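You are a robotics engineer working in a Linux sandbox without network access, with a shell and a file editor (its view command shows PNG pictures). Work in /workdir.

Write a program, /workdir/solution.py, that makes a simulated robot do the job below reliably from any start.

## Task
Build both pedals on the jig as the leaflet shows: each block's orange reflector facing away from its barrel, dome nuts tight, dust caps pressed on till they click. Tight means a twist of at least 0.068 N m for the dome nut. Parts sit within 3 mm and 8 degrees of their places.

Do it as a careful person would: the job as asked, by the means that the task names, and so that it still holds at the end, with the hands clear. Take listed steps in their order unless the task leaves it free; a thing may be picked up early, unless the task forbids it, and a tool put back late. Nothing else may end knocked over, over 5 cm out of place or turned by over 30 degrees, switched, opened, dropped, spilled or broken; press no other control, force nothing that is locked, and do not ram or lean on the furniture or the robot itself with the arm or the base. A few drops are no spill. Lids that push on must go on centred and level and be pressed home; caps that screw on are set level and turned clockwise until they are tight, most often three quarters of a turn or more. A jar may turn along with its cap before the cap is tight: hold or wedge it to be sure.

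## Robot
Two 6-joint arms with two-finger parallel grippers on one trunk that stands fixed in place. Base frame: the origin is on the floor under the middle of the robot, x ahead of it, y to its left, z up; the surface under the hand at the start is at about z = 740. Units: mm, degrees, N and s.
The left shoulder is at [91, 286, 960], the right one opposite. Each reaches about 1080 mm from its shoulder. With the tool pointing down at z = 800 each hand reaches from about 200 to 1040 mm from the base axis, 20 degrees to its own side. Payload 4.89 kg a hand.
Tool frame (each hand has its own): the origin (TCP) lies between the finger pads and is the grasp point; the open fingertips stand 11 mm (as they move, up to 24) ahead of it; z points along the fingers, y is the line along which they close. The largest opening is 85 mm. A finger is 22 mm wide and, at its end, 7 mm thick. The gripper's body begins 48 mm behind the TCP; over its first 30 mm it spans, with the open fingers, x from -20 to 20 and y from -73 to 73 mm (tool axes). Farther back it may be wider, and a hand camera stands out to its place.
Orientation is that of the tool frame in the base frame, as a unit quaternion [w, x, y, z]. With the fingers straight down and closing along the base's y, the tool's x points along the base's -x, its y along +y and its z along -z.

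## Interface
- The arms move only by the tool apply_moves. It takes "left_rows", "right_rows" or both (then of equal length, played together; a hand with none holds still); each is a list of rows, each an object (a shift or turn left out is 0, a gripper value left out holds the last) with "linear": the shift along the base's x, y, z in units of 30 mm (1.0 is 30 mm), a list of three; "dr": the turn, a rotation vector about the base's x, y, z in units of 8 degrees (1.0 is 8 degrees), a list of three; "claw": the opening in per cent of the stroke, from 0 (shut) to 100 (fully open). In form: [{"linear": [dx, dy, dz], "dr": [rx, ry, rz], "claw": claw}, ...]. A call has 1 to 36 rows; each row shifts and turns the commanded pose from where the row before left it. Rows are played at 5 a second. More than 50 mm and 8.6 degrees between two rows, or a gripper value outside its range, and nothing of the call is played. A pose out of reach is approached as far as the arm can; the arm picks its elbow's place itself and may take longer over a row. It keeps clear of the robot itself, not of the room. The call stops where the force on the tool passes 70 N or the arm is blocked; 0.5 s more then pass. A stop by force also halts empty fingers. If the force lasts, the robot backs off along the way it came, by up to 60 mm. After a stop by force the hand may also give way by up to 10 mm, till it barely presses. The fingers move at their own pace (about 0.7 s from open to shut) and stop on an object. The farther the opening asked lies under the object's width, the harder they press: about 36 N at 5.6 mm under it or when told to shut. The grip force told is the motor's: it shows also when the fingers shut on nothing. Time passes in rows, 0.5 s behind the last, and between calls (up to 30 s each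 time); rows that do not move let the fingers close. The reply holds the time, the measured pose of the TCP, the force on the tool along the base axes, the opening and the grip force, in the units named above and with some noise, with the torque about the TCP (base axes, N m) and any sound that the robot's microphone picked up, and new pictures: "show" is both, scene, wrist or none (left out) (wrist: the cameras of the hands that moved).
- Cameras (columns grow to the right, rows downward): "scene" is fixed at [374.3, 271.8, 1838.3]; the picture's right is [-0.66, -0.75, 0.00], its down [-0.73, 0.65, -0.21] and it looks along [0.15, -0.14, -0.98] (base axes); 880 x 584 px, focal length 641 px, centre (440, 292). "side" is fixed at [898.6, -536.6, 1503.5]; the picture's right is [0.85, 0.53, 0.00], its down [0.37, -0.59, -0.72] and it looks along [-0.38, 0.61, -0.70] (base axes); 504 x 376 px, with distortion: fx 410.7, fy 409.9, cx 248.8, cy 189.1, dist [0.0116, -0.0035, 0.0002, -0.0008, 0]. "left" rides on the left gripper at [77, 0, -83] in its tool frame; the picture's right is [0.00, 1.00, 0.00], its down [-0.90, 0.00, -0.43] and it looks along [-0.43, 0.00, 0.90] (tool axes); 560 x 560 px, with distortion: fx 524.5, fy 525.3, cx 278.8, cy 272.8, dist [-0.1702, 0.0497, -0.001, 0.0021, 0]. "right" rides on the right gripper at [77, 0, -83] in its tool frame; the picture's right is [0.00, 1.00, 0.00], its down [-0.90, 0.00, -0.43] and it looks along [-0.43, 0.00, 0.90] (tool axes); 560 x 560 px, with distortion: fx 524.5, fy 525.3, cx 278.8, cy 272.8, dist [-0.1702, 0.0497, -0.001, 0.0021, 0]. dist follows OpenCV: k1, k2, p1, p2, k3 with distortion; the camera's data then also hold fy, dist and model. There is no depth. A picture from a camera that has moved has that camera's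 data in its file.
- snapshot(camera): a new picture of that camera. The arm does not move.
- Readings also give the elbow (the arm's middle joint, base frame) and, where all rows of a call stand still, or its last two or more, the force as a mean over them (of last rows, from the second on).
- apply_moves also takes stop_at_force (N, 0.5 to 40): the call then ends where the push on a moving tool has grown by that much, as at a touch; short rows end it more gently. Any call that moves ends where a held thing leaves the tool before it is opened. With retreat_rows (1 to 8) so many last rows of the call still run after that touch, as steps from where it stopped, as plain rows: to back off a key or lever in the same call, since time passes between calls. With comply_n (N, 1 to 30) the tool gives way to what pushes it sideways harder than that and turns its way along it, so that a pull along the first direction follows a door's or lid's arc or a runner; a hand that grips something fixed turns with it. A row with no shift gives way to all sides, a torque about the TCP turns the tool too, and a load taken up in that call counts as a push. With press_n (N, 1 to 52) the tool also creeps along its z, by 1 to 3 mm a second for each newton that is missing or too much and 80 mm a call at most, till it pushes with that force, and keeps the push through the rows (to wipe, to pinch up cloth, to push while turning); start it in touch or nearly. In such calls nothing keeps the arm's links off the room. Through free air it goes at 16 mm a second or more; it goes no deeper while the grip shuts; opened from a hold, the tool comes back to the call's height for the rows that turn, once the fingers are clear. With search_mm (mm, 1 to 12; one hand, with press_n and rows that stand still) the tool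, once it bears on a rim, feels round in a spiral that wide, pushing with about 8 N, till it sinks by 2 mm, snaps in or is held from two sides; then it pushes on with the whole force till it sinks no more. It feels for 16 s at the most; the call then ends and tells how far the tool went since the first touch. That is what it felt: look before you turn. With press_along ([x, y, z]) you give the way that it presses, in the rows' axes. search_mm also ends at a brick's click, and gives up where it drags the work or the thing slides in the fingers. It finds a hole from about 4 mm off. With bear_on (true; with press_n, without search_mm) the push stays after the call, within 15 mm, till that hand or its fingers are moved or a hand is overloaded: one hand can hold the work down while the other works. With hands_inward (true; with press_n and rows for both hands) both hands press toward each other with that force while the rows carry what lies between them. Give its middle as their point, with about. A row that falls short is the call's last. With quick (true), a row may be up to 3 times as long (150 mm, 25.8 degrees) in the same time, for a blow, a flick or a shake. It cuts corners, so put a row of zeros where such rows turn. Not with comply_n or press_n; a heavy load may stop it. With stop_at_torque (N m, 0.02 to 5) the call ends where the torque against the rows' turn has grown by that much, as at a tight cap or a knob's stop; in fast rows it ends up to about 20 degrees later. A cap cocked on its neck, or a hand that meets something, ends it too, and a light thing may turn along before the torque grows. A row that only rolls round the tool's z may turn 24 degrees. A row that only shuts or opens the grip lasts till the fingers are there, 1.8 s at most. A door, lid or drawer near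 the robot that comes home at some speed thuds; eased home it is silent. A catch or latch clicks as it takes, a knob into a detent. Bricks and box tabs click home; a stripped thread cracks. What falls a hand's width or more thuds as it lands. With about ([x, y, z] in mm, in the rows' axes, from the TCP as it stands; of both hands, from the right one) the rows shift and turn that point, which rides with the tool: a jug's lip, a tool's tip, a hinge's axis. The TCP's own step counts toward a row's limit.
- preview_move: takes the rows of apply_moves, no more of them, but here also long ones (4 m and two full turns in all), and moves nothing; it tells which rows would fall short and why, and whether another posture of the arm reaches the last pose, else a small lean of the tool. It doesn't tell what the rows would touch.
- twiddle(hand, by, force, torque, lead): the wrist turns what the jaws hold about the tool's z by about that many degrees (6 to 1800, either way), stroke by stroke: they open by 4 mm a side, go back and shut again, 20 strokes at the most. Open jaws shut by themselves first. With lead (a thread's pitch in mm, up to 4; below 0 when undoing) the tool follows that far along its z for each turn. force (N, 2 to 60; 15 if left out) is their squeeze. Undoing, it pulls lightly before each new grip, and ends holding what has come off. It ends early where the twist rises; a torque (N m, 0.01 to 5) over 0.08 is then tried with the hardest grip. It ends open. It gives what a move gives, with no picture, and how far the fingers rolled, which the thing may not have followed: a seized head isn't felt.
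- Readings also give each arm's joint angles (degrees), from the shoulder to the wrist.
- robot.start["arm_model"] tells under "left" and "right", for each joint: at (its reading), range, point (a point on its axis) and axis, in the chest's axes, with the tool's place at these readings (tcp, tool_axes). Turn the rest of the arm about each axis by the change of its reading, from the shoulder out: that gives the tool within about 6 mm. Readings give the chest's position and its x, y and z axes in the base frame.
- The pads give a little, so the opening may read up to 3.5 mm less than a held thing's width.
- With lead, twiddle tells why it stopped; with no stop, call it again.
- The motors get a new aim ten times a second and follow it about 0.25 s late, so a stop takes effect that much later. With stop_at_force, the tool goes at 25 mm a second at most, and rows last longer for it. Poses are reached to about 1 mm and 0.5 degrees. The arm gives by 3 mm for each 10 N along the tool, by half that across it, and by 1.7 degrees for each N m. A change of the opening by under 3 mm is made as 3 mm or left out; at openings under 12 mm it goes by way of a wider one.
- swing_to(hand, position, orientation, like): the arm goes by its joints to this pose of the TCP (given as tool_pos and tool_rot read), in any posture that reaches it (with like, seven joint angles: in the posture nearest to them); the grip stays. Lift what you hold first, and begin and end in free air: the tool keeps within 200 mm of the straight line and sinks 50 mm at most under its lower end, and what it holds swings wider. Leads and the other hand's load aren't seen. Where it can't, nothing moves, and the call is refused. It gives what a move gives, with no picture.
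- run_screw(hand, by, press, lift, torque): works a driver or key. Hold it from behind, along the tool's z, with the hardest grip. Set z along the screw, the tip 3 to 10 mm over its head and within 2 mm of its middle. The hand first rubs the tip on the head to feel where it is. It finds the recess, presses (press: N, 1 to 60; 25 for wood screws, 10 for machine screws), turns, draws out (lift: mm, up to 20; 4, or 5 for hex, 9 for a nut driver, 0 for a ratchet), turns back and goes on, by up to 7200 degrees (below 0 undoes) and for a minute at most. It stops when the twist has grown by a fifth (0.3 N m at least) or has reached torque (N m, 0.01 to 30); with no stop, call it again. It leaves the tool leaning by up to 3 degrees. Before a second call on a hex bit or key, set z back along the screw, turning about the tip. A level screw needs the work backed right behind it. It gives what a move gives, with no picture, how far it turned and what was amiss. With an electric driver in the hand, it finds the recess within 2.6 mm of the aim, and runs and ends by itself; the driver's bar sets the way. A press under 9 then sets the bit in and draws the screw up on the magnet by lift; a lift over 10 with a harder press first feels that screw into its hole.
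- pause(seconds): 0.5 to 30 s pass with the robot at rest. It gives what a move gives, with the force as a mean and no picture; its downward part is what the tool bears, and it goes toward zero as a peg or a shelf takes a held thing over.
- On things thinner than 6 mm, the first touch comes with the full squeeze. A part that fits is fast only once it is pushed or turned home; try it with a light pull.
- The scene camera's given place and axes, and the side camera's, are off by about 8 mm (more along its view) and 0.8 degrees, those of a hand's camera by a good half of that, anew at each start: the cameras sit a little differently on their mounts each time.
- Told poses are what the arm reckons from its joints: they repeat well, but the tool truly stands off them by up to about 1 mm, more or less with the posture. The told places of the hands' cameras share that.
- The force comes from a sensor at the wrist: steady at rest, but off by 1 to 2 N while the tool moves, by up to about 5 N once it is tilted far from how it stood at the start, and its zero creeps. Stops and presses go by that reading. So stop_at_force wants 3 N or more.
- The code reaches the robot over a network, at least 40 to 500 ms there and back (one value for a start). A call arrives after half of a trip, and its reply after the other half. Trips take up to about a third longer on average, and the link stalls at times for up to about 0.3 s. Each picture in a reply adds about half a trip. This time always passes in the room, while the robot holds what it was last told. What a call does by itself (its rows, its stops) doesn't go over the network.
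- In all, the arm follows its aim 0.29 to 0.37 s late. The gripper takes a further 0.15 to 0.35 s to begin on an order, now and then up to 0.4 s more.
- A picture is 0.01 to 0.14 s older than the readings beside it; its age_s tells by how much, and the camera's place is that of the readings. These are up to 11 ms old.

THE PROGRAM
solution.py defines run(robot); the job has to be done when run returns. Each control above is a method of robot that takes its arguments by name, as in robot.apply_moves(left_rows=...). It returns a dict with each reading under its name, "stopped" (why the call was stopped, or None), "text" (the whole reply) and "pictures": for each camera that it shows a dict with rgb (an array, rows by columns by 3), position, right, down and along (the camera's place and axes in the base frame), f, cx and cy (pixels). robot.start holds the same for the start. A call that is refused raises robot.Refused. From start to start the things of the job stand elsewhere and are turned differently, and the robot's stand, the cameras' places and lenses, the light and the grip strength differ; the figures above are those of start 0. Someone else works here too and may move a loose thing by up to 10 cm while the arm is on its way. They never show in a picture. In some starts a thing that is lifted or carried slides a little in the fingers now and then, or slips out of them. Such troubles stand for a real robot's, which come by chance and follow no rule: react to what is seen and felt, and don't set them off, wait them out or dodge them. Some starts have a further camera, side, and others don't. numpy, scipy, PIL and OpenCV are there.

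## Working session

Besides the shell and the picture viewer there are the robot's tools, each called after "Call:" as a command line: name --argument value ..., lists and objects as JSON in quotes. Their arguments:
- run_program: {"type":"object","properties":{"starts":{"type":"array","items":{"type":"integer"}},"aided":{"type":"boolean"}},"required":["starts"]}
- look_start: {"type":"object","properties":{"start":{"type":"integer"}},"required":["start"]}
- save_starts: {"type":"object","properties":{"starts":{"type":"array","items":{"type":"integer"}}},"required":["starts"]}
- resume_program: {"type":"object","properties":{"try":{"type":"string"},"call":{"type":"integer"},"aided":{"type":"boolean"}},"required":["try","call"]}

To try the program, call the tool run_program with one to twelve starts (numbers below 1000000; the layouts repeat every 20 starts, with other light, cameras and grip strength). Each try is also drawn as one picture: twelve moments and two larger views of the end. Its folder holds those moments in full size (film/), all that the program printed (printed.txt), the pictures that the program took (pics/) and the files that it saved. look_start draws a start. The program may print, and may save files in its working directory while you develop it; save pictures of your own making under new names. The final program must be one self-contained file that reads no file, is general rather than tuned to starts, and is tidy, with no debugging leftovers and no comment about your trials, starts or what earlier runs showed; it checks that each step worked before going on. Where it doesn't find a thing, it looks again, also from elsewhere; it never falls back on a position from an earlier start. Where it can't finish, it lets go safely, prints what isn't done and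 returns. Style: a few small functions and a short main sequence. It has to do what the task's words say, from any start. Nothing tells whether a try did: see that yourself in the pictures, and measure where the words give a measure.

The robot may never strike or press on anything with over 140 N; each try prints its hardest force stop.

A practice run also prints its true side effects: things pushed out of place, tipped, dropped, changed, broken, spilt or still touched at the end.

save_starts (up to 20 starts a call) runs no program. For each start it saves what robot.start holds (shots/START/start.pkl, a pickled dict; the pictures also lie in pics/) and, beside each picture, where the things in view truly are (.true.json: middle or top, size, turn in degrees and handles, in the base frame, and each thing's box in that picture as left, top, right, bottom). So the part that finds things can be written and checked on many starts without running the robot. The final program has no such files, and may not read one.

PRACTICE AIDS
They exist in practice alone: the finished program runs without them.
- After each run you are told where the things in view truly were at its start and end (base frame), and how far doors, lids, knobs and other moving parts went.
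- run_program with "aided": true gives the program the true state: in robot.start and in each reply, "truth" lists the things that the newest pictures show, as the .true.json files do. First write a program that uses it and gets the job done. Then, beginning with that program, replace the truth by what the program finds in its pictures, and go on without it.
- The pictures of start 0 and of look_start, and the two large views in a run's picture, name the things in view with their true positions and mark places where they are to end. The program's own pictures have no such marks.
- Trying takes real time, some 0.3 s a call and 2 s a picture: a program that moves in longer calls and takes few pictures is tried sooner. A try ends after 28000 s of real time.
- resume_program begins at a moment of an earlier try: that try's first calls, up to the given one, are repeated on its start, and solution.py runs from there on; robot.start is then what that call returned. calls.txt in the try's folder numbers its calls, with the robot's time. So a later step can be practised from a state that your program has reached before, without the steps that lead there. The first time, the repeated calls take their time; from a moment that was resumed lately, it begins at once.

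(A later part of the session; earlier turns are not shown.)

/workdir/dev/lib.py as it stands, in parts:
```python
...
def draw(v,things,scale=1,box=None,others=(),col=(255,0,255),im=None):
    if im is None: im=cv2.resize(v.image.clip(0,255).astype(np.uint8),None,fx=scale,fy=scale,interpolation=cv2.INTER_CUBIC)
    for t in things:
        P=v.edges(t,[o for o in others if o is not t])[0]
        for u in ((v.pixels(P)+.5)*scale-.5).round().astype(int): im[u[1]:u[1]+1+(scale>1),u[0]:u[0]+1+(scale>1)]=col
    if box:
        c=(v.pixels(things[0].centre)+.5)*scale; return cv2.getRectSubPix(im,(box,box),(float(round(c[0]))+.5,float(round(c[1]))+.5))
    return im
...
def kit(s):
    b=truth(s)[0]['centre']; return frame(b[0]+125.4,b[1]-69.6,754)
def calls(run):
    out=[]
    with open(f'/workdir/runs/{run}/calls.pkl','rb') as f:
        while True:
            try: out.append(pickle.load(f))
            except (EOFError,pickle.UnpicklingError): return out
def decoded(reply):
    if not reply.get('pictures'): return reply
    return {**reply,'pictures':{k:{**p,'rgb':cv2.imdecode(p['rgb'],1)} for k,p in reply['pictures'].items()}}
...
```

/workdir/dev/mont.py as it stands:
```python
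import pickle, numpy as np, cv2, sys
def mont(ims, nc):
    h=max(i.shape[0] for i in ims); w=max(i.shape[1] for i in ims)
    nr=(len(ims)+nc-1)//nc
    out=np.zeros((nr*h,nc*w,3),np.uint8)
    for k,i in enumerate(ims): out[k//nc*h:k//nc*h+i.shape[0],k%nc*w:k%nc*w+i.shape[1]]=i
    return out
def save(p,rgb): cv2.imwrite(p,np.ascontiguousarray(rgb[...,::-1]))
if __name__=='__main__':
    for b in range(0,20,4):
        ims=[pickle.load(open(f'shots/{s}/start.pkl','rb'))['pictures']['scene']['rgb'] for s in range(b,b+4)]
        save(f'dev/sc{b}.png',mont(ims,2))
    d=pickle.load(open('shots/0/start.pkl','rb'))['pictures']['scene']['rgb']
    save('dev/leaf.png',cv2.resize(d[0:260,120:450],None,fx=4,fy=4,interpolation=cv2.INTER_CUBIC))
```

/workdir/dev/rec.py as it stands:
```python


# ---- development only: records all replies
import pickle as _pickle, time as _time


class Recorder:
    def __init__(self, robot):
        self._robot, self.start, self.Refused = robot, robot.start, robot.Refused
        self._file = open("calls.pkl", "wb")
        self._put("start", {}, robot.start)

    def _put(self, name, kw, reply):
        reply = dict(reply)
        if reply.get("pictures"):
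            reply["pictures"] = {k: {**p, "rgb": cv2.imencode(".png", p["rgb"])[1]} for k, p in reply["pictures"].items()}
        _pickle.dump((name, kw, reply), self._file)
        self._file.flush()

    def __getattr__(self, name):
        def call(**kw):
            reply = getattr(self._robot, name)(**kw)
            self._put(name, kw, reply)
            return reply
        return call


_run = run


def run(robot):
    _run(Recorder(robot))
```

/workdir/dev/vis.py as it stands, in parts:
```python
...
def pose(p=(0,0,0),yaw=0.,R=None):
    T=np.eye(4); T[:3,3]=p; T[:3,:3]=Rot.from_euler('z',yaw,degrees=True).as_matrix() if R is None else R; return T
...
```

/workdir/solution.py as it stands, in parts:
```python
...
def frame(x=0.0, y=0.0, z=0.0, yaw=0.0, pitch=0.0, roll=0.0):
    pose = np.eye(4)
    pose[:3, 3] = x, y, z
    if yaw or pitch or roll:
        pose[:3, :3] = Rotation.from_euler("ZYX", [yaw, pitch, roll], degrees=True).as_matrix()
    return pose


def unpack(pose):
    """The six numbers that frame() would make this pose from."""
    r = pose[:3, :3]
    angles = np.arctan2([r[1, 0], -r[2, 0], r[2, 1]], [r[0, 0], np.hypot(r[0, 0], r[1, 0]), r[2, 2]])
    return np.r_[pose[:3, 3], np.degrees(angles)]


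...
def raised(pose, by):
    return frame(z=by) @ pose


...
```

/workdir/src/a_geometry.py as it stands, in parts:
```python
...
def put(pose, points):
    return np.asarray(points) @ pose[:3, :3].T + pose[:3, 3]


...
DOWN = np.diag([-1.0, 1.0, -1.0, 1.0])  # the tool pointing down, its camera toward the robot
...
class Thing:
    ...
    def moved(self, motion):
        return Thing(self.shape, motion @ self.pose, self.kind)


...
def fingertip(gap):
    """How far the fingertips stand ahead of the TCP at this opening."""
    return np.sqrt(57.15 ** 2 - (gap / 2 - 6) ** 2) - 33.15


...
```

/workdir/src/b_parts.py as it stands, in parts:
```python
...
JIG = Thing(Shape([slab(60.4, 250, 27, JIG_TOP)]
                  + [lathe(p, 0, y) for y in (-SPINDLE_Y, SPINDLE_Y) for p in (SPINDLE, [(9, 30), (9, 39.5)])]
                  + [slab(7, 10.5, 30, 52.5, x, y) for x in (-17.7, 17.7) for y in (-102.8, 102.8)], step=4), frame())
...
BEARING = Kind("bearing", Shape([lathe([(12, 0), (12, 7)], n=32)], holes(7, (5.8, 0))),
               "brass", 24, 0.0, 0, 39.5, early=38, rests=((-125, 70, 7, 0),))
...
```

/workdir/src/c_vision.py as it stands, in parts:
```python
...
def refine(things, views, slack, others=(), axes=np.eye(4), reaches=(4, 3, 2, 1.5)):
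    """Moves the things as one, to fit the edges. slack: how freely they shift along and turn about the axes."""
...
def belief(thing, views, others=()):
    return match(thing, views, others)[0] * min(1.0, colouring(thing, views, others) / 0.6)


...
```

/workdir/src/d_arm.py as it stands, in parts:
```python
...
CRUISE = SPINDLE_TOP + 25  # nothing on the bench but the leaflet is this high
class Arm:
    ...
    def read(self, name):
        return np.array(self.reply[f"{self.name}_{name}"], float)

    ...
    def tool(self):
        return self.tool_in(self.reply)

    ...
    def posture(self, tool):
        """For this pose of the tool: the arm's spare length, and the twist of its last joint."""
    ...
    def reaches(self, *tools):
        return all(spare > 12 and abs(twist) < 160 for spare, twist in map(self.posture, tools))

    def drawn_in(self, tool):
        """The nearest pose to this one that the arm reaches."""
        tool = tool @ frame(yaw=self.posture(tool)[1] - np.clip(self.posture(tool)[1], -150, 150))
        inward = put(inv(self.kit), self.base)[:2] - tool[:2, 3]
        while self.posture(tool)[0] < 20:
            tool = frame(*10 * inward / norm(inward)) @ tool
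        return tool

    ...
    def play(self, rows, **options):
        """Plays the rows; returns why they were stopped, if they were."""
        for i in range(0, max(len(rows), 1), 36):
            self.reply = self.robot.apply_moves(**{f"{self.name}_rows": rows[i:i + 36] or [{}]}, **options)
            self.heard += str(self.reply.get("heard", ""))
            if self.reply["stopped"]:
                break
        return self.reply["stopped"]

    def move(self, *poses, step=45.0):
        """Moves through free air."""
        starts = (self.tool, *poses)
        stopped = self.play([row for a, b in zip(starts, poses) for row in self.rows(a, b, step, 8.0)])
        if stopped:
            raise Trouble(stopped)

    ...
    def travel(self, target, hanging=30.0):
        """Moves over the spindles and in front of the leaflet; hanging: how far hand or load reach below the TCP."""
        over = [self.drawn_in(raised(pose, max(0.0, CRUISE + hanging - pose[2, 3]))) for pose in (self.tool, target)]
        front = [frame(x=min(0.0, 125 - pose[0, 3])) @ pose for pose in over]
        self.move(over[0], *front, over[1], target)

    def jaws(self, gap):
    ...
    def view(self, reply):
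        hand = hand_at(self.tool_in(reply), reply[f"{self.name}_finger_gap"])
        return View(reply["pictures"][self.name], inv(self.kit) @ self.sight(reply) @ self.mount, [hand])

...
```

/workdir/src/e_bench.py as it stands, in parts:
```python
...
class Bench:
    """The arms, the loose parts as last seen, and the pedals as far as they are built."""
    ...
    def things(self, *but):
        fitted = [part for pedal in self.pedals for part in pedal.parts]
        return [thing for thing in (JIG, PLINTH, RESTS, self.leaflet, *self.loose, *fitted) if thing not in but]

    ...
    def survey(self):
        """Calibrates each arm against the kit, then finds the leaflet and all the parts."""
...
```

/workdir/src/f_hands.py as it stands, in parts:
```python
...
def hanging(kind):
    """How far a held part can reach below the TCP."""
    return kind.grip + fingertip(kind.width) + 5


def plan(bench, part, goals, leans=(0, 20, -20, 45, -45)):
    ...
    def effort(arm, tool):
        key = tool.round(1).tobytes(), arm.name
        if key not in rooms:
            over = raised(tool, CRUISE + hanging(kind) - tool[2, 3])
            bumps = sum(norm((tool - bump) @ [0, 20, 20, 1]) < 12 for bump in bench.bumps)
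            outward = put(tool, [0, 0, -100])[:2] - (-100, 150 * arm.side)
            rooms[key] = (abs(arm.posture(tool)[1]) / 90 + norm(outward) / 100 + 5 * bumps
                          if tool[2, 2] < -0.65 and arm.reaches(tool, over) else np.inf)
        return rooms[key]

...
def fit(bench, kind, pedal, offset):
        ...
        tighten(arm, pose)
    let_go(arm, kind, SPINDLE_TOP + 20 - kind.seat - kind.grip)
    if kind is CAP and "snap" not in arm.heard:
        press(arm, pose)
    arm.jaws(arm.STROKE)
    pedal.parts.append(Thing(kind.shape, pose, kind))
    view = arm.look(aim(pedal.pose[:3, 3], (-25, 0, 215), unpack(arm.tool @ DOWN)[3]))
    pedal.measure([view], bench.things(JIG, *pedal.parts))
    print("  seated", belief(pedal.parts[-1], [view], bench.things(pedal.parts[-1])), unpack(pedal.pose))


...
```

```bash
cd /workdir && python3 - <<'E'
import re
p='src/d_arm.py'; s=open(p).read()
s=s.replace('''self.heard += str(self.reply.get("heard", ""))''','''self.heard += self.reply["text"].partition("heard:")[2].partition("\\n")[0]''')
s=s.replace('''        over = [self.drawn_in(raised(pose, max(0.0, CRUISE + hanging - pose[2, 3]))) for pose in (self.tool, target)]
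        front = [frame(x=min(0.0, 125 - pose[0, 3])) @ pose for pose in over]
        self.move(over[0], *front, over[1], target)
''','''        def way_up(pose):
            rise = max(0.0, CRUISE + hanging - pose[2, 3])
            way = [self.drawn_in(raised(pose, by)) for by in (min(rise, 90), rise)]
            return [*way, frame(x=min(0.0, 125 - way[1][0, 3])) @ way[1]]

        self.move(*way_up(self.tool), *way_up(target)[::-1], target)
''')
s=s.replace("while self.posture(tool)[0] < 20:","while self.posture(tool)[0] < 10:")
open(p,'w').write(s)
p='src/f_hands.py'; s=open(p).read()
s=s.replace('''            over = raised(tool, CRUISE + hanging(kind) - tool[2, 3])
''','''            stretched = not arm.reaches(raised(tool, CRUISE + hanging(kind) - tool[2, 3]))
''').replace('''norm(outward) / 100 + 5 * bumps
                          if tool[2, 2] < -0.65 and arm.reaches(tool, over) else np.inf)''','''norm(outward) / 100 + 5 * bumps + 2 * stretched
                          if tool[2, 2] < -0.65 and arm.reaches(tool, raised(tool, 90)) else np.inf)''')
s=s.replace('''    print("  seated", belief(pedal.parts[-1], [view], bench.things(pedal.parts[-1])), unpack(pedal.pose))''','''    print("  seated", kind.name, arm.name, arm.reply["clock"], round(belief(pedal.parts[-1], [view], bench.things(pedal.parts[-1])), 2), unpack(pedal.pose)[[0, 1, 3]].round(1))''')
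open(p,'w').write(s)
E
cat src/*.py dev/rec.py > solution.py; cd dev; python3 t8.py 2 12 | cut -c1-600
```

```text
start 2 [781.4  44.4] [ 0.6 -4.4  0. ]
    bea l -15/-15 l0 o14 c8/8 | bea r 15/15 l0 o14 c8/8 | inn l 0/0 l0 o14 c20/20 | inn r 0/0 l0 o14 c20/20 | bar l 8/-45 l0 o14 c20/8 | bar r 9/45 l0 o14 c20/8 | blo l 14/-90 l0 o14 c20/10 | RELAY blo r 34/30 l0 o14 c9/20 | blo l 30/90 l0 o14 c20/10 | blo r -90/90 l0 o14 c20/10 | blo l 90/-90 l0 o14 c20/10 | out l -90/-90 l0 o14 c3/6 | out r 90/90 l0 o14 c3/6 | dom l 0/-60 l0 o14 c7/6 | dom l 0/-60 l0 o14 c7/6 | dom r 0/60 l0 o14 c7/6 | dus l 23/-60 l0 o14 c6/8 3
start 12 [781.4 194.4] [ 0.59 -5.37 -1.5 ]
    bea l 0/0 l0 o14 c8/8 | bea l -15/-15 l0 o14 c8/8 | inn l 0/0 l0 o14 c20/20 | inn r 0/0 l20 o14 c16/20 | bar l 14/-45 l0 o14 c20/8 | bar r 13/90 l20 o14 c20/10 | blo l -40/-90 l0 o14 c6/10 | blo l 19/90 l0 o14 c20/10 | blo r 8/90 l20 o14 c20/7 | blo l 107/-90 l0 o14 c20/10 | out l 90/-90 l0 o14 c3/6 | out r 90/-90 l20 o14 c3/6 | dom l 0/60 l0 o14 c7/6 | dom l 0/-60 l0 o14 c7/6 | dom l -60/-60 l0 o14 c7/6 | dus l -70/-60 l0 o14 c6/8 3
```

Call:
run_program --starts '[0,1,4,12]' --aided true

```text
start 0: the program ran to its end; ended at 220 s after 103 calls; force stops 0; side effects: pedal race1 is still touched; picture: runs/009_start0/film.png
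truly, at the start (base frame, mm): ball bearing middle [556.0, 214.0, 764.0], turned -90.0 degrees; inner plate with tie rods middle [761.0, 374.0, 806.0], turned -90.0 degrees; pedal barrel middle [780.0, 241.0, 790.0], turned -111.0 degrees; outer plate middle [601.0, 369.0, 764.0], turned -90.0 degrees; rubber block middle [681.0, 344.0, 790.0], turned 180.0 degrees; rubber block middle [804.0, 512.0, 790.0], turned -106.0 degrees; ball bearing middle [556.0, 74.0, 764.0], turned -90.0 degrees; inner plate with tie rods middle [761.0, -86.0, 806.0], turned -90.0 degrees; pedal barrel middle [636.0, -280.0, 776.0], turned -47.0 degrees; outer plate middle [601.0, -81.0, 764.0], turned -90.0 degrees; rubber block middle [755.0, 50.0, 790.0], turned -59.0 degrees; rubber block middle [601.0, -182.0, 790.0], turned 48.0 degrees; dome nut middle [531.0, 344.0, 768.0], turned -90.0 degrees; dome nut middle [531.0, 404.0, 768.0], turned -90.0 degrees; dust cap middle [612.0, 514.0, 763.0], turned -109.0 degrees; dome nut middle [531.0, -56.0, 768.0], turned -90.0 degrees
truly, at the end (base frame, mm): ball bearing middle [680.0, 218.0, 797.0], turned -92.0 degrees; inner plate with tie rods middle [761.0, 374.0, 806.0], turned -90.0 degrees; pedal barrel middle [780.0, 241.0, 790.0], turned -111.0 degrees; outer plate middle [601.0, 369.0, 764.0], turned -90.0 degrees; rubber block middle [681.0, 344.0, 790.0], turned 180.0 degrees; rubber block middle [804.0, 512.0, 790.0], turned -106.0 degrees; ball bearing middle [331.0, -520.0, 1034.0], turned -120.0 degrees; inner plate with tie rods middle [761.0, -86.0, 806.0], turned -90.0 degrees; pedal barrel middle [636.0, -280.0, 776.0], turned -47.0 degrees; outer plate middle [601.0, -81.0, 764.0], turned -90.0 degrees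; rubber block middle [755.0, 50.0, 790.0], turned -59.0 degrees; rubber block middle [601.0, -182.0, 790.0], turned 48.0 degrees; dome nut middle [531.0, 344.0, 768.0], turned -90.0 degrees; dome nut middle [531.0, 404.0, 768.0], turned -90.0 degrees; dust cap middle [612.0, 514.0, 763.0], turned -109.0 degrees; dome nut middle [531.0, -56.0, 768.0], turned -90.0 degrees
  seated bearing left 160.4 0.87 [ 0.  74.9  0. ]
TROUBLE the bearing does not go on
Not done: the bearing does not go on

start 1: the program ran to its end; ended at 171 s after 77 calls; force stops 0; side effects: pedal race0 is still touched; picture: runs/009_start1/film.png
truly, at the start (base frame, mm): ball bearing middle [656.0, 114.0, 764.0], turned -90.0 degrees; inner plate with tie rods middle [861.0, 274.0, 806.0], turned -90.0 degrees; pedal barrel middle [698.0, 369.0, 790.0], turned 84.0 degrees; outer plate middle [701.0, 269.0, 764.0], turned -90.0 degrees; rubber block middle [855.0, 51.0, 790.0], turned -59.0 degrees; rubber block middle [888.0, 500.0, 753.0], turned 39.0 degrees; ball bearing middle [656.0, -26.0, 764.0], turned -90.0 degrees; inner plate with tie rods middle [861.0, -186.0, 806.0], turned -90.0 degrees; pedal barrel middle [795.0, -258.0, 790.0], turned 178.0 degrees; outer plate middle [701.0, -181.0, 764.0], turned -90.0 degrees; rubber block middle [781.0, -156.0, 790.0], turned 180.0 degrees; rubber block middle [772.0, -310.0, 790.0], turned -65.0 degrees; dome nut middle [631.0, 244.0, 768.0], turned -90.0 degrees; dome nut middle [631.0, 304.0, 768.0], turned -90.0 degrees; dust cap middle [763.0, 278.0, 763.0], turned 101.0 degrees; dome nut middle [631.0, -156.0, 768.0], turned -90.0 degrees
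truly, at the end (base frame, mm): ball bearing middle [329.0, 519.0, 1034.0], turned -76.0 degrees; inner plate with tie rods middle [861.0, 274.0, 806.0], turned -90.0 degrees; pedal barrel middle [698.0, 369.0, 790.0], turned 84.0 degrees; outer plate middle [701.0, 269.0, 764.0], turned -90.0 degrees; rubber block middle [855.0, 51.0, 790.0], turned -59.0 degrees; rubber block middle [888.0, 500.0, 753.0], turned 39.0 degrees; ball bearing middle [656.0, -26.0, 764.0], turned -90.0 degrees; inner plate with tie rods middle [861.0, -186.0, 806.0], turned -90.0 degrees; pedal barrel middle [795.0, -258.0, 790.0], turned 178.0 degrees; outer plate middle [701.0, -181.0, 764.0], turned -90.0 degrees; rubber block middle [781.0, -156.0, 790.0], turned -180.0 degrees; rubber block middle [772.0, -310.0, 790.0], turned -65.0 degrees; dome nut middle [631.0, 244.0, 768.0], turned -90.0 degrees; dome nut middle [631.0, 304.0, 768.0], turned -90.0 degrees; dust cap middle [763.0, 278.0, 763.0], turned 101.0 degrees; dome nut middle [631.0, -156.0, 768.0], turned -90.0 degrees
TROUBLE the bearing does not go on
Not done: the bearing does not go on

start 4: the program ran to its end; ended at 224 s after 98 calls; force stops 0; side effects: pedal race1 is still touched; picture: runs/009_start4/film.png
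truly, at the start (base frame, mm): ball bearing middle [506.0, 114.0, 764.0], turned -90.0 degrees; inner plate with tie rods middle [711.0, 274.0, 806.0], turned -90.0 degrees; pedal barrel middle [720.0, 451.0, 790.0], turned 17.0 degrees; outer plate middle [551.0, 269.0, 764.0], turned -90.0 degrees; rubber block middle [599.0, 229.0, 790.0], turned -95.0 degrees; rubber block middle [642.0, 297.0, 790.0], turned -37.0 degrees; ball bearing middle [506.0, -26.0, 764.0], turned -90.0 degrees; inner plate with tie rods middle [711.0, -186.0, 806.0], turned -90.0 degrees; pedal barrel middle [711.0, -323.0, 790.0], turned 165.0 degrees; outer plate middle [551.0, -181.0, 764.0], turned -90.0 degrees; rubber block middle [631.0, -156.0, 790.0], turned -180.0 degrees; rubber block middle [564.0, -358.0, 790.0], turned 152.0 degrees; dome nut middle [481.0, 244.0, 768.0], turned -90.0 degrees; dome nut middle [481.0, 304.0, 768.0], turned -90.0 degrees; dust cap middle [594.0, 429.0, 763.0], turned 135.0 degrees; dome nut middle [481.0, -156.0, 768.0], turned -90.0 degrees
truly, at the end (base frame, mm): ball bearing middle [630.0, 119.0, 797.0], turned -98.0 degrees; inner plate with tie rods middle [711.0, 274.0, 806.0], turned -90.0 degrees; pedal barrel middle [720.0, 451.0, 790.0], turned 17.0 degrees; outer plate middle [551.0, 269.0, 764.0], turned -90.0 degrees; rubber block middle [599.0, 229.0, 790.0], turned -95.0 degrees; rubber block middle [642.0, 297.0, 790.0], turned -37.0 degrees; ball bearing middle [330.0, -519.0, 1034.0], turned -120.0 degrees; inner plate with tie rods middle [711.0, -186.0, 806.0], turned -90.0 degrees; pedal barrel middle [711.0, -323.0, 790.0], turned 165.0 degrees; outer plate middle [551.0, -181.0, 764.0], turned -90.0 degrees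; rubber block middle [631.0, -156.0, 790.0], turned -180.0 degrees; rubber block middle [564.0, -358.0, 790.0], turned 152.0 degrees; dome nut middle [481.0, 244.0, 768.0], turned -90.0 degrees; dome nut middle [481.0, 304.0, 768.0], turned -90.0 degrees; dust cap middle [594.0, 429.0, 763.0], turned 135.0 degrees; dome nut middle [481.0, -156.0, 768.0], turned -90.0 degrees
  seated bearing left 177.1 0.84 [-0.2 75.3  0. ]
TROUBLE the bearing does not go on
Not done: the bearing does not go on

start 12: the program ran to its end; ended at 202 s after 82 calls; force stops 0; side effects: pedal race0 is still touched; picture: runs/009_start12/film.png
truly, at the start (base frame, mm): ball bearing middle [656.0, 264.0, 764.0], turned -90.0 degrees; inner plate with tie rods middle [861.0, 424.0, 806.0], turned -90.0 degrees; pedal barrel middle [888.0, 542.0, 790.0], turned 59.0 degrees; outer plate middle [701.0, 419.0, 764.0], turned -90.0 degrees; rubber block middle [843.0, 201.0, 790.0], turned 140.0 degrees; rubber block middle [767.0, 588.0, 790.0], turned 107.0 degrees; ball bearing middle [656.0, 124.0, 764.0], turned -90.0 degrees; inner plate with tie rods middle [861.0, -36.0, 806.0], turned -90.0 degrees; pedal barrel middle [832.0, -112.0, 790.0], turned -47.0 degrees; outer plate middle [701.0, -31.0, 764.0], turned -90.0 degrees; rubber block middle [859.0, 78.0, 790.0], turned -161.0 degrees; rubber block middle [769.0, -157.0, 790.0], turned 8.0 degrees; dome nut middle [631.0, 394.0, 768.0], turned -90.0 degrees; dome nut middle [631.0, 454.0, 768.0], turned -90.0 degrees; dust cap middle [901.0, 430.0, 763.0], turned 80.0 degrees; dome nut middle [631.0, -6.0, 768.0], turned -90.0 degrees
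truly, at the end (base frame, mm): ball bearing middle [331.0, 520.0, 1033.0], turned -90.0 degrees; inner plate with tie rods middle [861.0, 424.0, 806.0], turned -90.0 degrees; pedal barrel middle [888.0, 542.0, 790.0], turned 59.0 degrees; outer plate middle [701.0, 419.0, 764.0], turned -90.0 degrees; rubber block middle [843.0, 201.0, 790.0], turned 140.0 degrees; rubber block middle [767.0, 588.0, 790.0], turned 107.0 degrees; ball bearing middle [656.0, 124.0, 764.0], turned -90.0 degrees; inner plate with tie rods middle [861.0, -36.0, 806.0], turned -90.0 degrees; pedal barrel middle [832.0, -112.0, 790.0], turned -46.0 degrees; outer plate middle [701.0, -31.0, 764.0], turned -90.0 degrees; rubber block middle [859.0, 78.0, 790.0], turned -161.0 degrees; rubber block middle [769.0, -157.0, 790.0], turned 8.0 degrees; dome nut middle [631.0, 394.0, 768.0], turned -90.0 degrees; dome nut middle [631.0, 454.0, 768.0], turned -90.0 degrees; dust cap middle [901.0, 430.0, 763.0], turned 80.0 degrees; dome nut middle [631.0, -6.0, 768.0], turned -90.0 degrees
TROUBLE the bearing does not go on
Not done: the bearing does not go on
```

```bash
cd /workdir/dev && cat > log.py <<'E'
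from lib import *
run=sys.argv[1]; a=int(sys.argv[2]) if len(sys.argv)>2 else 0; b=int(sys.argv[3]) if len(sys.argv)>3 else 10**6
s=int(run.split('start')[1]); K=kit(s); C=calls(run)
for i,(name,kw,r) in enumerate(C):
    if not a<=i<=b or name=='start': continue
    arm=kw.get('hand') or ('left' if 'left_rows' in kw else 'right'); rows=kw.get(arm+'_rows',[])
    p=frame(*r[arm+'_tool_pos']); p[:3,:3]=Rotation.from_quat(np.roll(r[arm+'_tool_rot'],-1)).as_matrix(); u=unpack(inv(K)@p@DOWN)
    sh=np.sum([np.array(x.get('linear',[0,0,0]))*30 for x in rows],0); dr=np.sum([np.array(x.get('dr',[0,0,0]))*8 for x in rows],0)
    f=lambda v,d=1:' '.join(f'{x:.{d}f}' for x in np.atleast_1d(v))
    print(i,f"{r['clock']:.0f}",arm[0],f'n{len(rows)}','d',f(sh),('r '+f(dr,0)) if np.abs(dr).max()>.5 else '',*[f"claw{x['claw']:.0f}" for x in rows if 'claw' in x],*[f'{k[-6:]}={v}' for k,v in kw.items() if 'rows' not in k],'| @',f(u),'F',f(r[arm+'_wrist_force']),'Tz',r[arm+'_torque'][2],'g',r[arm+'_finger_gap'],r[arm+'_gripper_force'],r['stopped'] or '',r.get('heard',''))
E
python3 log.py 009_start1 44; python3 log.py 009_start0 44 68
```

```text
44 94 r n1 d 0.0 0.0 0.0  show=wrist | @ -103.9 -88.1 260.3 -0.2 -0.2 -0.1 F 0.7 -0.9 0.2 Tz -0.04 g 85.2 0.0  
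45 96 r n5 d -0.5 -201.3 -0.3  | @ -104.7 -290.3 259.9 -0.2 0.0 0.1 F 0.1 0.2 0.5 Tz -0.02 g 85.2 0.1  
46 97 r n1 d 0.0 0.0 0.0  show=wrist | @ -104.6 -290.2 259.8 -0.2 0.1 -0.1 F 0.4 0.3 0.5 Tz -0.03 g 85.2 0.0  
47 99 r n4 d 0.2 -179.2 0.2  | @ -105.2 -469.9 260.3 0.3 -0.0 0.1 F 1.2 0.0 0.2 Tz -0.02 g 85.2 0.1  
48 100 r n1 d 0.0 0.0 0.0  show=wrist | @ -104.3 -469.1 260.0 0.3 -0.0 0.1 F 0.5 -0.1 0.2 Tz -0.02 g 85.2 0.0  
49 103 r n10 d 99.9 49.7 0.0 r -0 -0 80 | @ -4.7 -419.4 260.2 80.2 0.1 0.1 F 0.1 -0.7 -0.4 Tz -0.01 g 85.2 0.1  
50 104 r n1 d 0.0 0.0 0.0  show=wrist | @ -4.7 -419.5 260.1 79.9 -0.0 0.0 F 0.4 -0.7 -0.2 Tz -0.01 g 85.2 0.0  
51 107 r n10 d 40.3 40.1 -0.1 r 0 0 -80 | @ 35.8 -379.0 260.1 -0.1 0.1 -0.2 F 0.4 0.1 0.3 Tz -0.02 g 85.2 0.0  
52 108 r n1 d 0.0 0.0 0.0  show=wrist | @ 35.8 -379.0 260.0 0.1 0.1 -0.1 F 0.2 -0.2 0.0 Tz -0.02 g 85.2 0.0  
53 111 r n11 d -40.2 179.6 0.0 r 0 -0 -80 | @ -4.8 -199.6 259.7 -80.1 -0.2 -0.0 F 0.7 -0.6 0.2 Tz -0.01 g 85.2 0.1  
54 112 r n1 d 0.0 0.0 0.0  show=wrist | @ -4.6 -199.9 259.8 -80.0 -0.2 -0.0 F 0.6 -0.5 0.4 Tz -0.01 g 85.2 0.1  
55 129 r n16 d -446.8 -364.5 38.8 r 0 0 80 | @ -451.9 -564.1 299.7 0.1 -0.2 -0.0 F 0.6 -0.4 0.1 Tz -0.01 g 85.2 0.0  
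56 133 l n14 d 325.9 -405.9 -164.8 r 0 0 -15 | @ -125.2 69.6 135.3 -14.8 0.4 0.3 F 0.1 -0.2 0.3 Tz -0.01 g 85.2 0.1  
57 134 l n1 d 0.0 0.0 0.0  show=wrist | @ -125.1 70.0 135.5 -14.8 0.4 0.3 F -0.1 0.2 0.5 Tz 0.0 g 85.2 0.1  
58 135 l n1 d 0.0 0.0 0.0  claw45 | @ -125.1 70.0 135.5 -14.8 0.4 0.3 F -0.2 0.0 0.5 Tz 0.0 g 38.4 0.0  
59 136 l n1 d -0.6 -0.2 0.0  | @ -125.2 70.1 135.5 -14.8 -0.1 0.0 F -0.5 0.2 0.1 Tz -0.01 g 38.4 0.0  
60 142 l n22 d -0.5 -0.3 -105.6  _force=5.0 | @ -125.1 69.6 29.9 -14.4 -0.0 0.0 F -0.2 0.4 0.5 Tz 0.01 g 38.4 0.1  
61 143 l n1 d 0.0 0.0 0.0  claw0 | @ -125.1 69.6 30.0 -14.4 -0.1 0.0 F -0.2 0.4 0.6 Tz 0.0 g 23.6 38.5  
62 145 l n4 d 0.0 0.0 25.0  | @ -125.6 69.6 54.8 -14.4 -0.0 0.0 F -0.5 0.0 -0.1 Tz -0.01 g 23.6 38.8  
63 147 l n7 d 125.8 5.3 139.5 r 0 0 -1 | @ -0.2 75.0 194.3 -14.9 -0.2 0.0 F -0.7 0.4 0.1 Tz -0.01 g 23.6 38.4  
64 148 l n1 d 0.0 0.0 0.0  show=wrist | @ -0.1 75.2 193.8 -14.8 -0.3 0.0 F -0.2 0.4 0.3 Tz -0.01 g 23.6 38.9  
65 149 l n2 d -1.2 -0.3 -24.6 r 0 1 -0 | @ -0.7 74.2 169.4 -15.3 0.0 0.3 F 0.1 -0.2 0.3 Tz 0.01 g 23.6 39.4  
66 150 l n1 d -0.6 0.7 -0.2  | @ -1.3 75.3 169.0 -14.8 0.5 -0.1 F 0.3 0.2 0.1 Tz 0.0 g 23.6 39.1  
67 153 l n9 d -0.0 -0.4 -12.8  _force=5.0 | @ -0.5 74.8 157.5 -14.8 0.2 -0.3 F 0.3 0.2 0.0 Tz 0.01 g 23.6 39.4 stopped in row 9 (left hand): the force on the tool changed by as much as was asked; the commanded pose now lies on the row's line, as far along as the tool got 
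68 154 l n3 d -0.8 0.1 37.7  | @ -2.3 75.6 195.9 -15.3 0.4 0.1 F -0.3 0.0 -0.6 Tz -0.01 g 23.6 38.3  
69 156 l n1 d 0.0 0.0 0.0  show=wrist | @ -2.3 75.6 195.9 -15.2 0.2 0.1 F -0.2 0.3 -0.1 Tz -0.02 g 23.6 38.9  
70 157 l n2 d 0.6 -0.5 -26.2  | @ -1.8 74.8 169.1 -15.2 0.2 0.1 F -0.5 -0.2 -0.1 Tz 0.0 g 23.6 38.1  
71 160 l n9 d 0.1 0.3 -12.4  _force=5.0 | @ -0.5 74.8 160.2 -14.7 0.4 0.1 F 0.3 -0.3 0.4 Tz 0.01 g 23.6 38.6 stopped in row 9 (left hand): the force on the tool changed by as much as was asked; the commanded pose now lies on the row's line, as far along as the tool got 
72 161 l n3 d -1.2 0.3 35.5  | @ -3.3 75.2 196.6 -15.2 0.9 -0.0 F -0.2 -0.1 -0.9 Tz -0.01 g 23.6 38.5  
73 162 l n1 d 0.0 0.0 0.0  show=wrist | @ -3.2 75.3 196.5 -15.2 0.8 0.0 F 0.3 -0.1 -0.7 Tz -0.02 g 23.6 38.4  
74 163 l n2 d 1.6 -0.3 -26.5  | @ -1.5 74.8 169.0 -14.6 0.9 -0.0 F -0.4 0.0 0.8 Tz 0.0 g 23.6 38.9  
75 166 l n8 d -0.1 0.2 -12.0  _force=5.0 | @ -0.3 74.8 159.7 -15.2 1.3 0.3 F 0.6 0.0 -0.3 Tz -0.01 g 23.6 38.7 stopped in row 8 (left hand): the force on the tool changed by as much as was asked; the commanded pose now lies on the row's line, as far along as the tool got 
76 167 l n3 d -1.3 0.2 36.3  | @ -2.4 75.1 196.9 -15.1 1.2 -0.4 F -0.2 -0.1 -0.5 Tz -0.01 g 23.6 38.8  
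77 171 l n14 d -449.0 400.5 102.6 r 0 -1 15 | @ -452.0 474.9 299.0 0.3 -0.3 0.2 F -0.2 0.3 -0.3 Tz -0.01 g 23.6 38.7  
44 94 r n1 d 0.0 0.0 0.0  show=wrist | @ -105.0 -99.7 260.9 -0.1 -0.2 -0.1 F 0.3 0.2 -0.5 Tz 0.01 g 85.0 0.1  
45 96 r n5 d 0.6 -199.7 -0.9  | @ -104.3 -299.8 259.8 0.0 -0.0 0.3 F 0.4 0.2 -0.6 Tz 0.0 g 85.0 0.1  
46 98 r n1 d 0.0 0.0 0.0  show=wrist | @ -104.2 -299.4 259.4 0.0 0.1 0.3 F -0.1 0.2 -0.9 Tz 0.01 g 85.0 0.1  
47 99 r n5 d -0.2 -180.0 0.6  | @ -104.0 -479.5 260.2 -0.0 -0.1 0.1 F -0.2 0.3 -0.3 Tz 0.01 g 85.0 0.1  
48 100 r n1 d 0.0 0.0 0.0  show=wrist | @ -104.2 -479.2 260.2 0.0 -0.1 -0.1 F -0.1 0.0 -0.6 Tz 0.02 g 85.0 0.0  
49 104 r n11 d 99.8 49.8 -0.2 r 0 0 80 | @ -3.6 -429.6 259.8 80.3 0.4 0.2 F -0.3 -0.7 -0.6 Tz 0.0 g 85.0 0.1  
50 104 r n1 d 0.0 0.0 0.0  show=wrist | @ -3.6 -430.0 259.8 80.3 0.4 0.0 F -0.7 -0.7 -0.6 Tz 0.01 g 85.0 0.1  
51 108 r n11 d 39.2 40.6 0.2 r 0 -0 -80 | @ 35.2 -388.4 260.6 -0.3 -0.0 -0.1 F -0.4 -0.2 0.4 Tz 0.0 g 85.0 0.1  
52 108 r n1 d 0.0 0.0 0.0  show=wrist | @ 35.1 -388.6 260.3 -0.1 -0.0 0.0 F -0.3 -0.4 0.2 Tz 0.0 g 85.0 0.0  
53 112 r n10 d -39.5 179.2 -0.3 r 0 0 -80 | @ -4.0 -210.4 259.7 -80.3 -0.3 -0.4 F 0.1 -0.2 -1.0 Tz -0.01 g 85.0 0.1  
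54 112 r n1 d 0.0 0.0 0.0  show=wrist | @ -4.6 -209.9 260.0 -80.1 -0.1 -0.2 F -0.2 -0.3 -1.0 Tz -0.01 g 85.0 0.0  
55 125 r n17 d -346.8 -454.5 40.3 r 0 0 80 | @ -351.2 -664.4 299.9 -0.0 -0.5 0.5 F 0.1 -0.2 0.2 Tz 0.0 g 85.0 0.0  
56 128 l n11 d 226.7 -305.1 -164.7  | @ -125.4 70.5 135.5 0.2 0.2 -0.1 F -0.4 -0.1 0.5 Tz -0.01 g 85.0 0.0  
57 129 l n1 d 0.0 0.0 0.0  show=wrist | @ -125.2 71.0 135.7 0.2 0.1 -0.1 F -0.3 0.2 0.1 Tz 0.0 g 85.0 0.0  
58 131 l n1 d 0.0 0.0 0.0  claw45 | @ -125.2 71.0 135.7 0.2 0.1 -0.1 F -0.2 0.2 0.2 Tz -0.01 g 38.2 0.1  
59 132 l n1 d -0.1 -1.1 0.0  | @ -124.9 69.7 135.8 -0.3 -0.2 0.3 F -0.3 0.1 0.5 Tz -0.01 g 38.2 0.1  
60 137 l n21 d -0.4 0.2 -104.9 r -0 0 1 _force=5.0 | @ -125.1 69.8 30.4 0.7 -0.2 -0.3 F -0.5 0.4 0.6 Tz 0.01 g 38.2 0.1  
61 139 l n1 d 0.0 0.0 0.0  claw0 | @ -125.1 69.8 30.6 0.7 -0.2 -0.3 F -0.8 0.4 0.6 Tz 0.01 g 24.2 35.7  
62 140 l n4 d 0.0 0.0 25.0  | @ -125.2 70.0 54.8 0.7 -0.2 -0.3 F -0.6 0.5 -0.6 Tz -0.01 g 24.2 36.3  
63 143 l n8 d 125.5 5.2 140.1 r 0 0 -1 | @ 0.3 74.6 195.9 -0.3 0.1 0.2 F -0.6 0.0 -0.4 Tz -0.01 g 24.2 35.6  
64 144 l n1 d 0.0 0.0 0.0  show=wrist | @ 0.4 74.6 195.7 -0.3 0.1 0.2 F -0.5 0.0 -0.4 Tz -0.02 g 24.2 35.9  
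65 145 l n2 d -0.6 0.5 -26.2  | @ 0.1 75.1 169.2 0.2 0.5 -0.1 F 0.0 0.0 0.3 Tz 0.0 g 24.2 35.9  
66 148 l n9 d -0.3 -0.0 -12.7  _force=5.0 | @ -0.2 75.0 157.0 0.2 0.5 -0.1 F -0.5 0.2 -0.1 Tz 0.01 g 24.2 35.5  
67 151 l n11 d 0.0 0.1 -51.0  _force=5.0 | @ 0.0 75.0 106.1 -0.3 0.5 -0.1 F -0.6 0.2 0.4 Tz 0.0 g 24.2 35.5  
68 153 l n8 d -0.2 0.1 -7.1  _force=5.0 | @ -0.1 75.4 98.8 0.2 0.3 -0.1 F -0.4 -0.2 0.5 Tz 0.0 g 24.2 35.6  
```

```bash
cd /workdir/dev && cat > replay.py <<'E'
"""Replays a recorded run through the current source, up to a call; leaves bench in `state`."""
from lib import *
import lib
class Done(Exception): pass
class Replay:
    Refused=RuntimeError
    def __init__(s,run,upto): s.C=calls(run); s.start=decoded(s.C[0][2]); s.i=0; s.upto=upto
    def __getattr__(s,name):
        def call(**kw):
            s.i+=1
            if s.i>s.upto or s.i>=len(s.C): raise Done
            return decoded(s.C[s.i][2])
        return call
def surveyed(run,upto=10**6):
    r=Replay(run,upto); b=Bench(r)
    try: b.survey()
    except Done: pass
    return b,r
def view_at(b,C,i):
    name,kw,r=C[i]; a=b.arms['left_rows' not in kw]; a.reply=decoded(r); return a,a.view(a.reply)
E
cat > t10.py <<'E'
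from replay import *
ims=[]
for run,i in (('009_start1',64),('009_start12',None),('009_start0',64),('009_start4',None)):
    b,r=surveyed(run); C=r.C
    print(run,r.i,[ (unpack(inv(kit(int(run.split('start')[1])))@a.kit)) for a in b.arms])
    pickle.dump([(a.kit,a.mount) for a in b.arms],open(f'/tmp/{run}.pkl','wb'))
    idx=[k for k in range(r.i,len(C)) if C[k][1].get('show') and C[k][2][('left' if 'left_rows' in C[k][1] else 'right')+'_gripper_force']>8]
    for i in (idx[0],idx[-1]):
        a,v=view_at(b,C,i)
        held=Thing(BEARING.shape,inv(frame(z=4)@DOWN@frame(z=4-fingertip(24))),BEARING)
        part,=refine([held.moved(a.tool)],[v],(2,.2,.7,.3,2,.3),axes=a.tool)
        tr=[t for t in C[i][2]['truth'] if t['name']=='ball bearing']
        print(i,a.name,unpack(inv(a.tool)@part.pose@DOWN),unpack(held.pose@DOWN), [put(inv(a.kit@a.tool),t['centre']) for t in tr])
        ims.append(draw(v,[part,JIG],4,480,[part]))
save(mont(ims,4),'a.png') if 0 else cv2.imwrite('a.png',np.vstack([np.hstack(ims[:4]),np.hstack(ims[4:])])[...,::-1])
E
python3 t10.py
```

```text
009_start1 54 [array([-0.37,  0.04, -0.49,  0.04, -0.  ,  0.  ]), array([-1.79, -0.1 , -1.4 , -0.1 , -0.  ,  0.  ])]
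64 left [-0.87  0.07 24.62  0.   -0.38  0.03] [ 0.    0.   23.68  0.   -0.    0.  ] [array([ 0.51,  0.29, 19.8 ]), array([  84.99, -172.95,  183.16])]
73 left [-0.86  0.07 24.4  -0.   -1.11  0.03] [ 0.    0.   23.68  0.   -0.    0.  ] [array([-0.  ,  0.23, 19.5 ]), array([  77.16, -172.63,  187.59])]
009_start12 54 [array([-0.32, -0.18, -0.2 ,  0.02, -0.  ,  0.  ]), array([-0.53, -0.22, -0.51, -0.04, -0.  ,  0.  ])]
64 left [-1.02  0.3  24.43  0.   -0.35  0.01] [ 0.    0.   23.68  0.   -0.    0.  ] [array([-0.86,  0.25, 19.8 ]), array([ 126.34, -143.67,  184.71])]
76 left [-1.46  0.25 24.71  0.   -0.06  0.01] [ 0.    0.   23.68  0.   -0.    0.  ] [array([-1.  ,  0.34, 19.3 ]), array([ 120.71, -144.57,  186.59])]
009_start0 54 [array([ 0.11,  0.19,  0.55,  0.04, -0.  ,  0.  ]), array([-0.45,  0.03,  0.31, -0.04, -0.  ,  0.  ])]
64 left [-0.5   0.   24.13 -0.   -0.6  -0.  ] [ 0.    0.   23.68  0.   -0.    0.  ] [array([ 0.76, -0.09, 20.7 ]), array([ 124.55, -146.49,  185.37])]
95 right [-1.03 -0.11 24.17  0.   -0.2   0.02] [ 0.    0.   23.68  0.   -0.    0.  ] [array([-73.87, 129.51, 154.68]), array([-0.75,  0.13, 20.12])]
009_start4 54 [array([-1.54, -1.85,  0.69, -0.13, -0.  ,  0.  ]), array([-0.53, -0.28, -0.23, -0.13, -0.  ,  0.  ])]
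64 left [-1.23 -0.14 24.37  0.    1.87  0.  ] [ 0.    0.   23.68  0.   -0.    0.  ] [array([-0.25,  0.66, 20.  ]), array([  83.65, -171.29,  184.26])]
94 right [-1.18 -0.16 24.07 -0.   -1.2  -0.  ] [ 0.    0.   23.68  0.   -0.    0.  ] [array([-84.95, 129.31, 149.14]), array([ 0.38, -0.53, 19.05])]
```

View /workdir/dev/a.png

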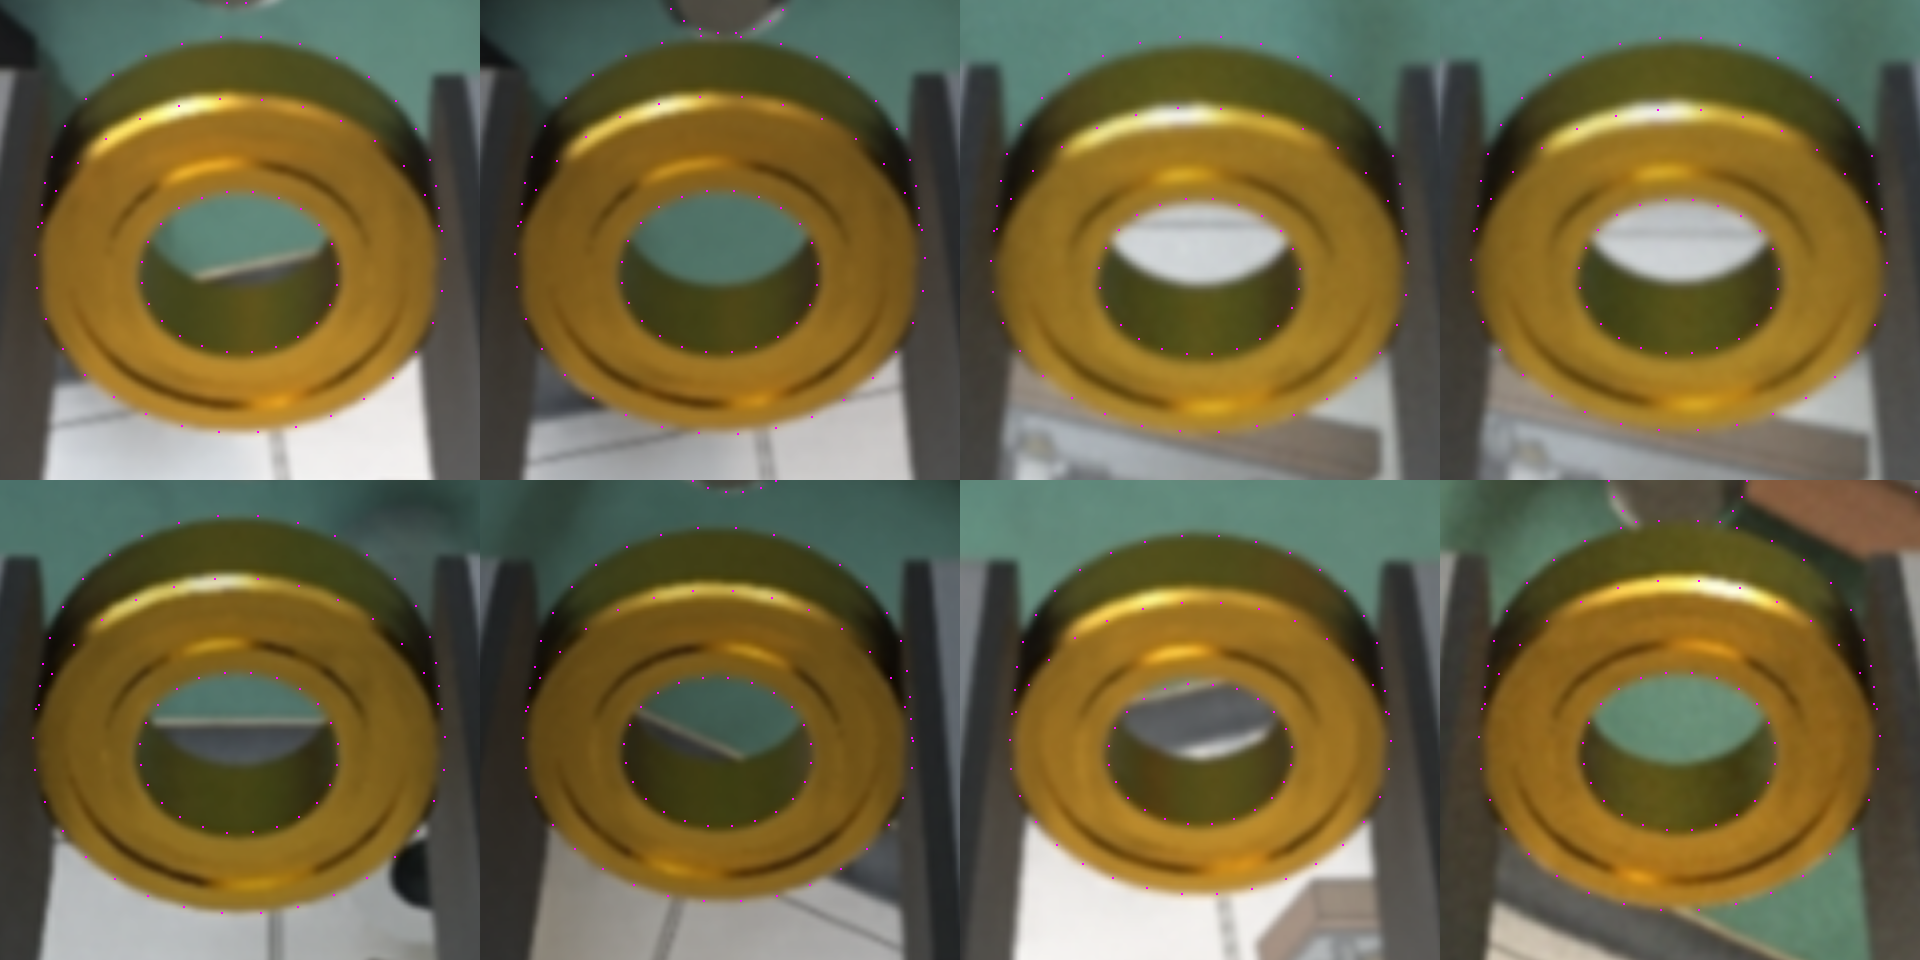

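```bash
cd /workdir/dev && cat > t11.py <<'E'
from lib import *
for run in ('009_start1','009_start4'):
  C=calls(run)
  for arm in ('left','right'):
    def P(r):
        p=frame(*r[arm+'_tool_pos']); p[:3,:3]=Rotation.from_quat(np.roll(r[arm+'_tool_rot'],-1)).as_matrix(); return p
    cmd=P(C[0][2]); res=[]
    for i,(n,kw,r) in enumerate(C[1:],1):
        rows=kw.get(arm+'_rows')
        if not rows: continue
        for x in rows:
            cmd[:3,3]+=np.array(x.get('linear',[0,0,0]))*30
            cmd[:3,:3]=Rotation.from_rotvec(np.array(x.get('dr',[0,0,0]))*8,degrees=True).as_matrix()@cmd[:3,:3]
        if r['stopped']: print('stop',i,(P(r)-cmd)[:3,3]); cmd=P(r); continue
        if any('linear' in x for x in rows): res.append(np.r_[i,(P(r)-cmd)[:3,3],Rotation.from_matrix(P(r)[:3,:3]@cmd[:3,:3].T).as_rotvec(degrees=True)])
    res=np.array(res); print(run,arm,'mean',res.mean(0)[1:],'std',res.std(0)[1:],'diff std',np.diff(res,axis=0).std(0)[1:])
    if arm=='left' and run=='009_start1': print(res)
E
python3 t11.py
```

```text
stop 67 [0.74 1.79 2.45]
stop 71 [0.1  0.15 3.51]
stop 75 [-0.05 -0.12  2.36]
009_start1 left mean [-0.93  0.86  0.68 -0.06  0.01  0.04] std [0.58 0.79 0.61 0.17 0.19 0.18] diff std [0.54 0.45 0.55 0.23 0.27 0.21]
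[[ 2.    0.    0.5   0.3  -0.11  0.11  0.  ]
 [ 4.   -0.42 -0.11 -0.06 -0.03 -0.13  0.11]
 [ 6.    0.08 -0.12 -0.19  0.21 -0.11  0.11]
 [ 8.   -0.64 -0.18  0.74  0.07  0.17 -0.15]
 [10.   -1.08 -0.43  0.67 -0.25  0.14 -0.17]
 [12.   -1.36  0.41  0.    0.19 -0.19  0.19]
 [14.   -2.19  0.58 -0.17  0.19 -0.19  0.05]
 [16.   -1.19  1.28  0.53 -0.18  0.14  0.05]
 [18.   -1.29  1.38  0.03 -0.07  0.02  0.28]
 [20.   -1.19  1.38  0.53 -0.07  0.02  0.28]
 [22.   -0.59  1.28  0.33 -0.22  0.02  0.25]
 [24.   -1.49  1.88  0.93 -0.06 -0.1   0.02]
 [26.   -1.59  1.28  0.73  0.25 -0.08  0.25]
 [28.   -1.59  1.08  0.73 -0.39 -0.37  0.14]
 [56.   -1.17  1.29  1.52 -0.1   0.1   0.15]
 [59.   -0.59  1.98  1.72 -0.13  0.11 -0.1 ]
 [60.   -0.01  1.77  1.7  -0.15  0.23  0.12]
 [62.   -0.51  1.77  1.6  -0.15  0.23  0.12]
 [63.   -0.87  1.89  1.63 -0.18  0.01  0.14]
 [65.   -0.14  1.42  1.34  0.07 -0.32 -0.08]
 [66.   -0.1   1.86  1.14  0.06 -0.03  0.07]
 [68.   -0.96  0.73  0.71  0.08  0.16 -0.33]
 [70.   -1.08  0.44  0.06  0.04 -0.24 -0.43]
 [72.   -1.62  0.11  0.85  0.06  0.4  -0.22]
 [74.   -1.38  0.04 -0.3  -0.06  0.14  0.15]
 [76.   -0.77  0.13  0.85 -0.41  0.24 -0.1 ]
 [77.   -1.37 -0.57  0.35 -0.22 -0.22  0.23]]
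009_start1 right mean [ 0.18 -0.09 -0.43  0.03 -0.02 -0.11] std [0.26 0.7  0.49 0.16 0.15 0.15] diff std [0.35 0.78 0.51 0.14 0.21 0.22]
stop 69 [ 1.82 -2.41 41.95]
009_start4 left mean [ 0.38 -1.23 -0.36  0.02  0.03  0.  ] std [0.42 1.03 0.62 0.18 0.12 0.11] diff std [0.52 0.68 0.55 0.26 0.17 0.12]
stop 88 [-0.3   0.08  0.1 ]
stop 92 [0.51 0.36 3.97]
stop 96 [ 0.46 -0.99  4.45]
009_start4 right mean [-0.84 -0.64  0.08 -0.03  0.06 -0.  ] std [0.5  0.55 0.49 0.15 0.2  0.2 ] diff std [0.46 0.58 0.51 0.17 0.25 0.26]
```

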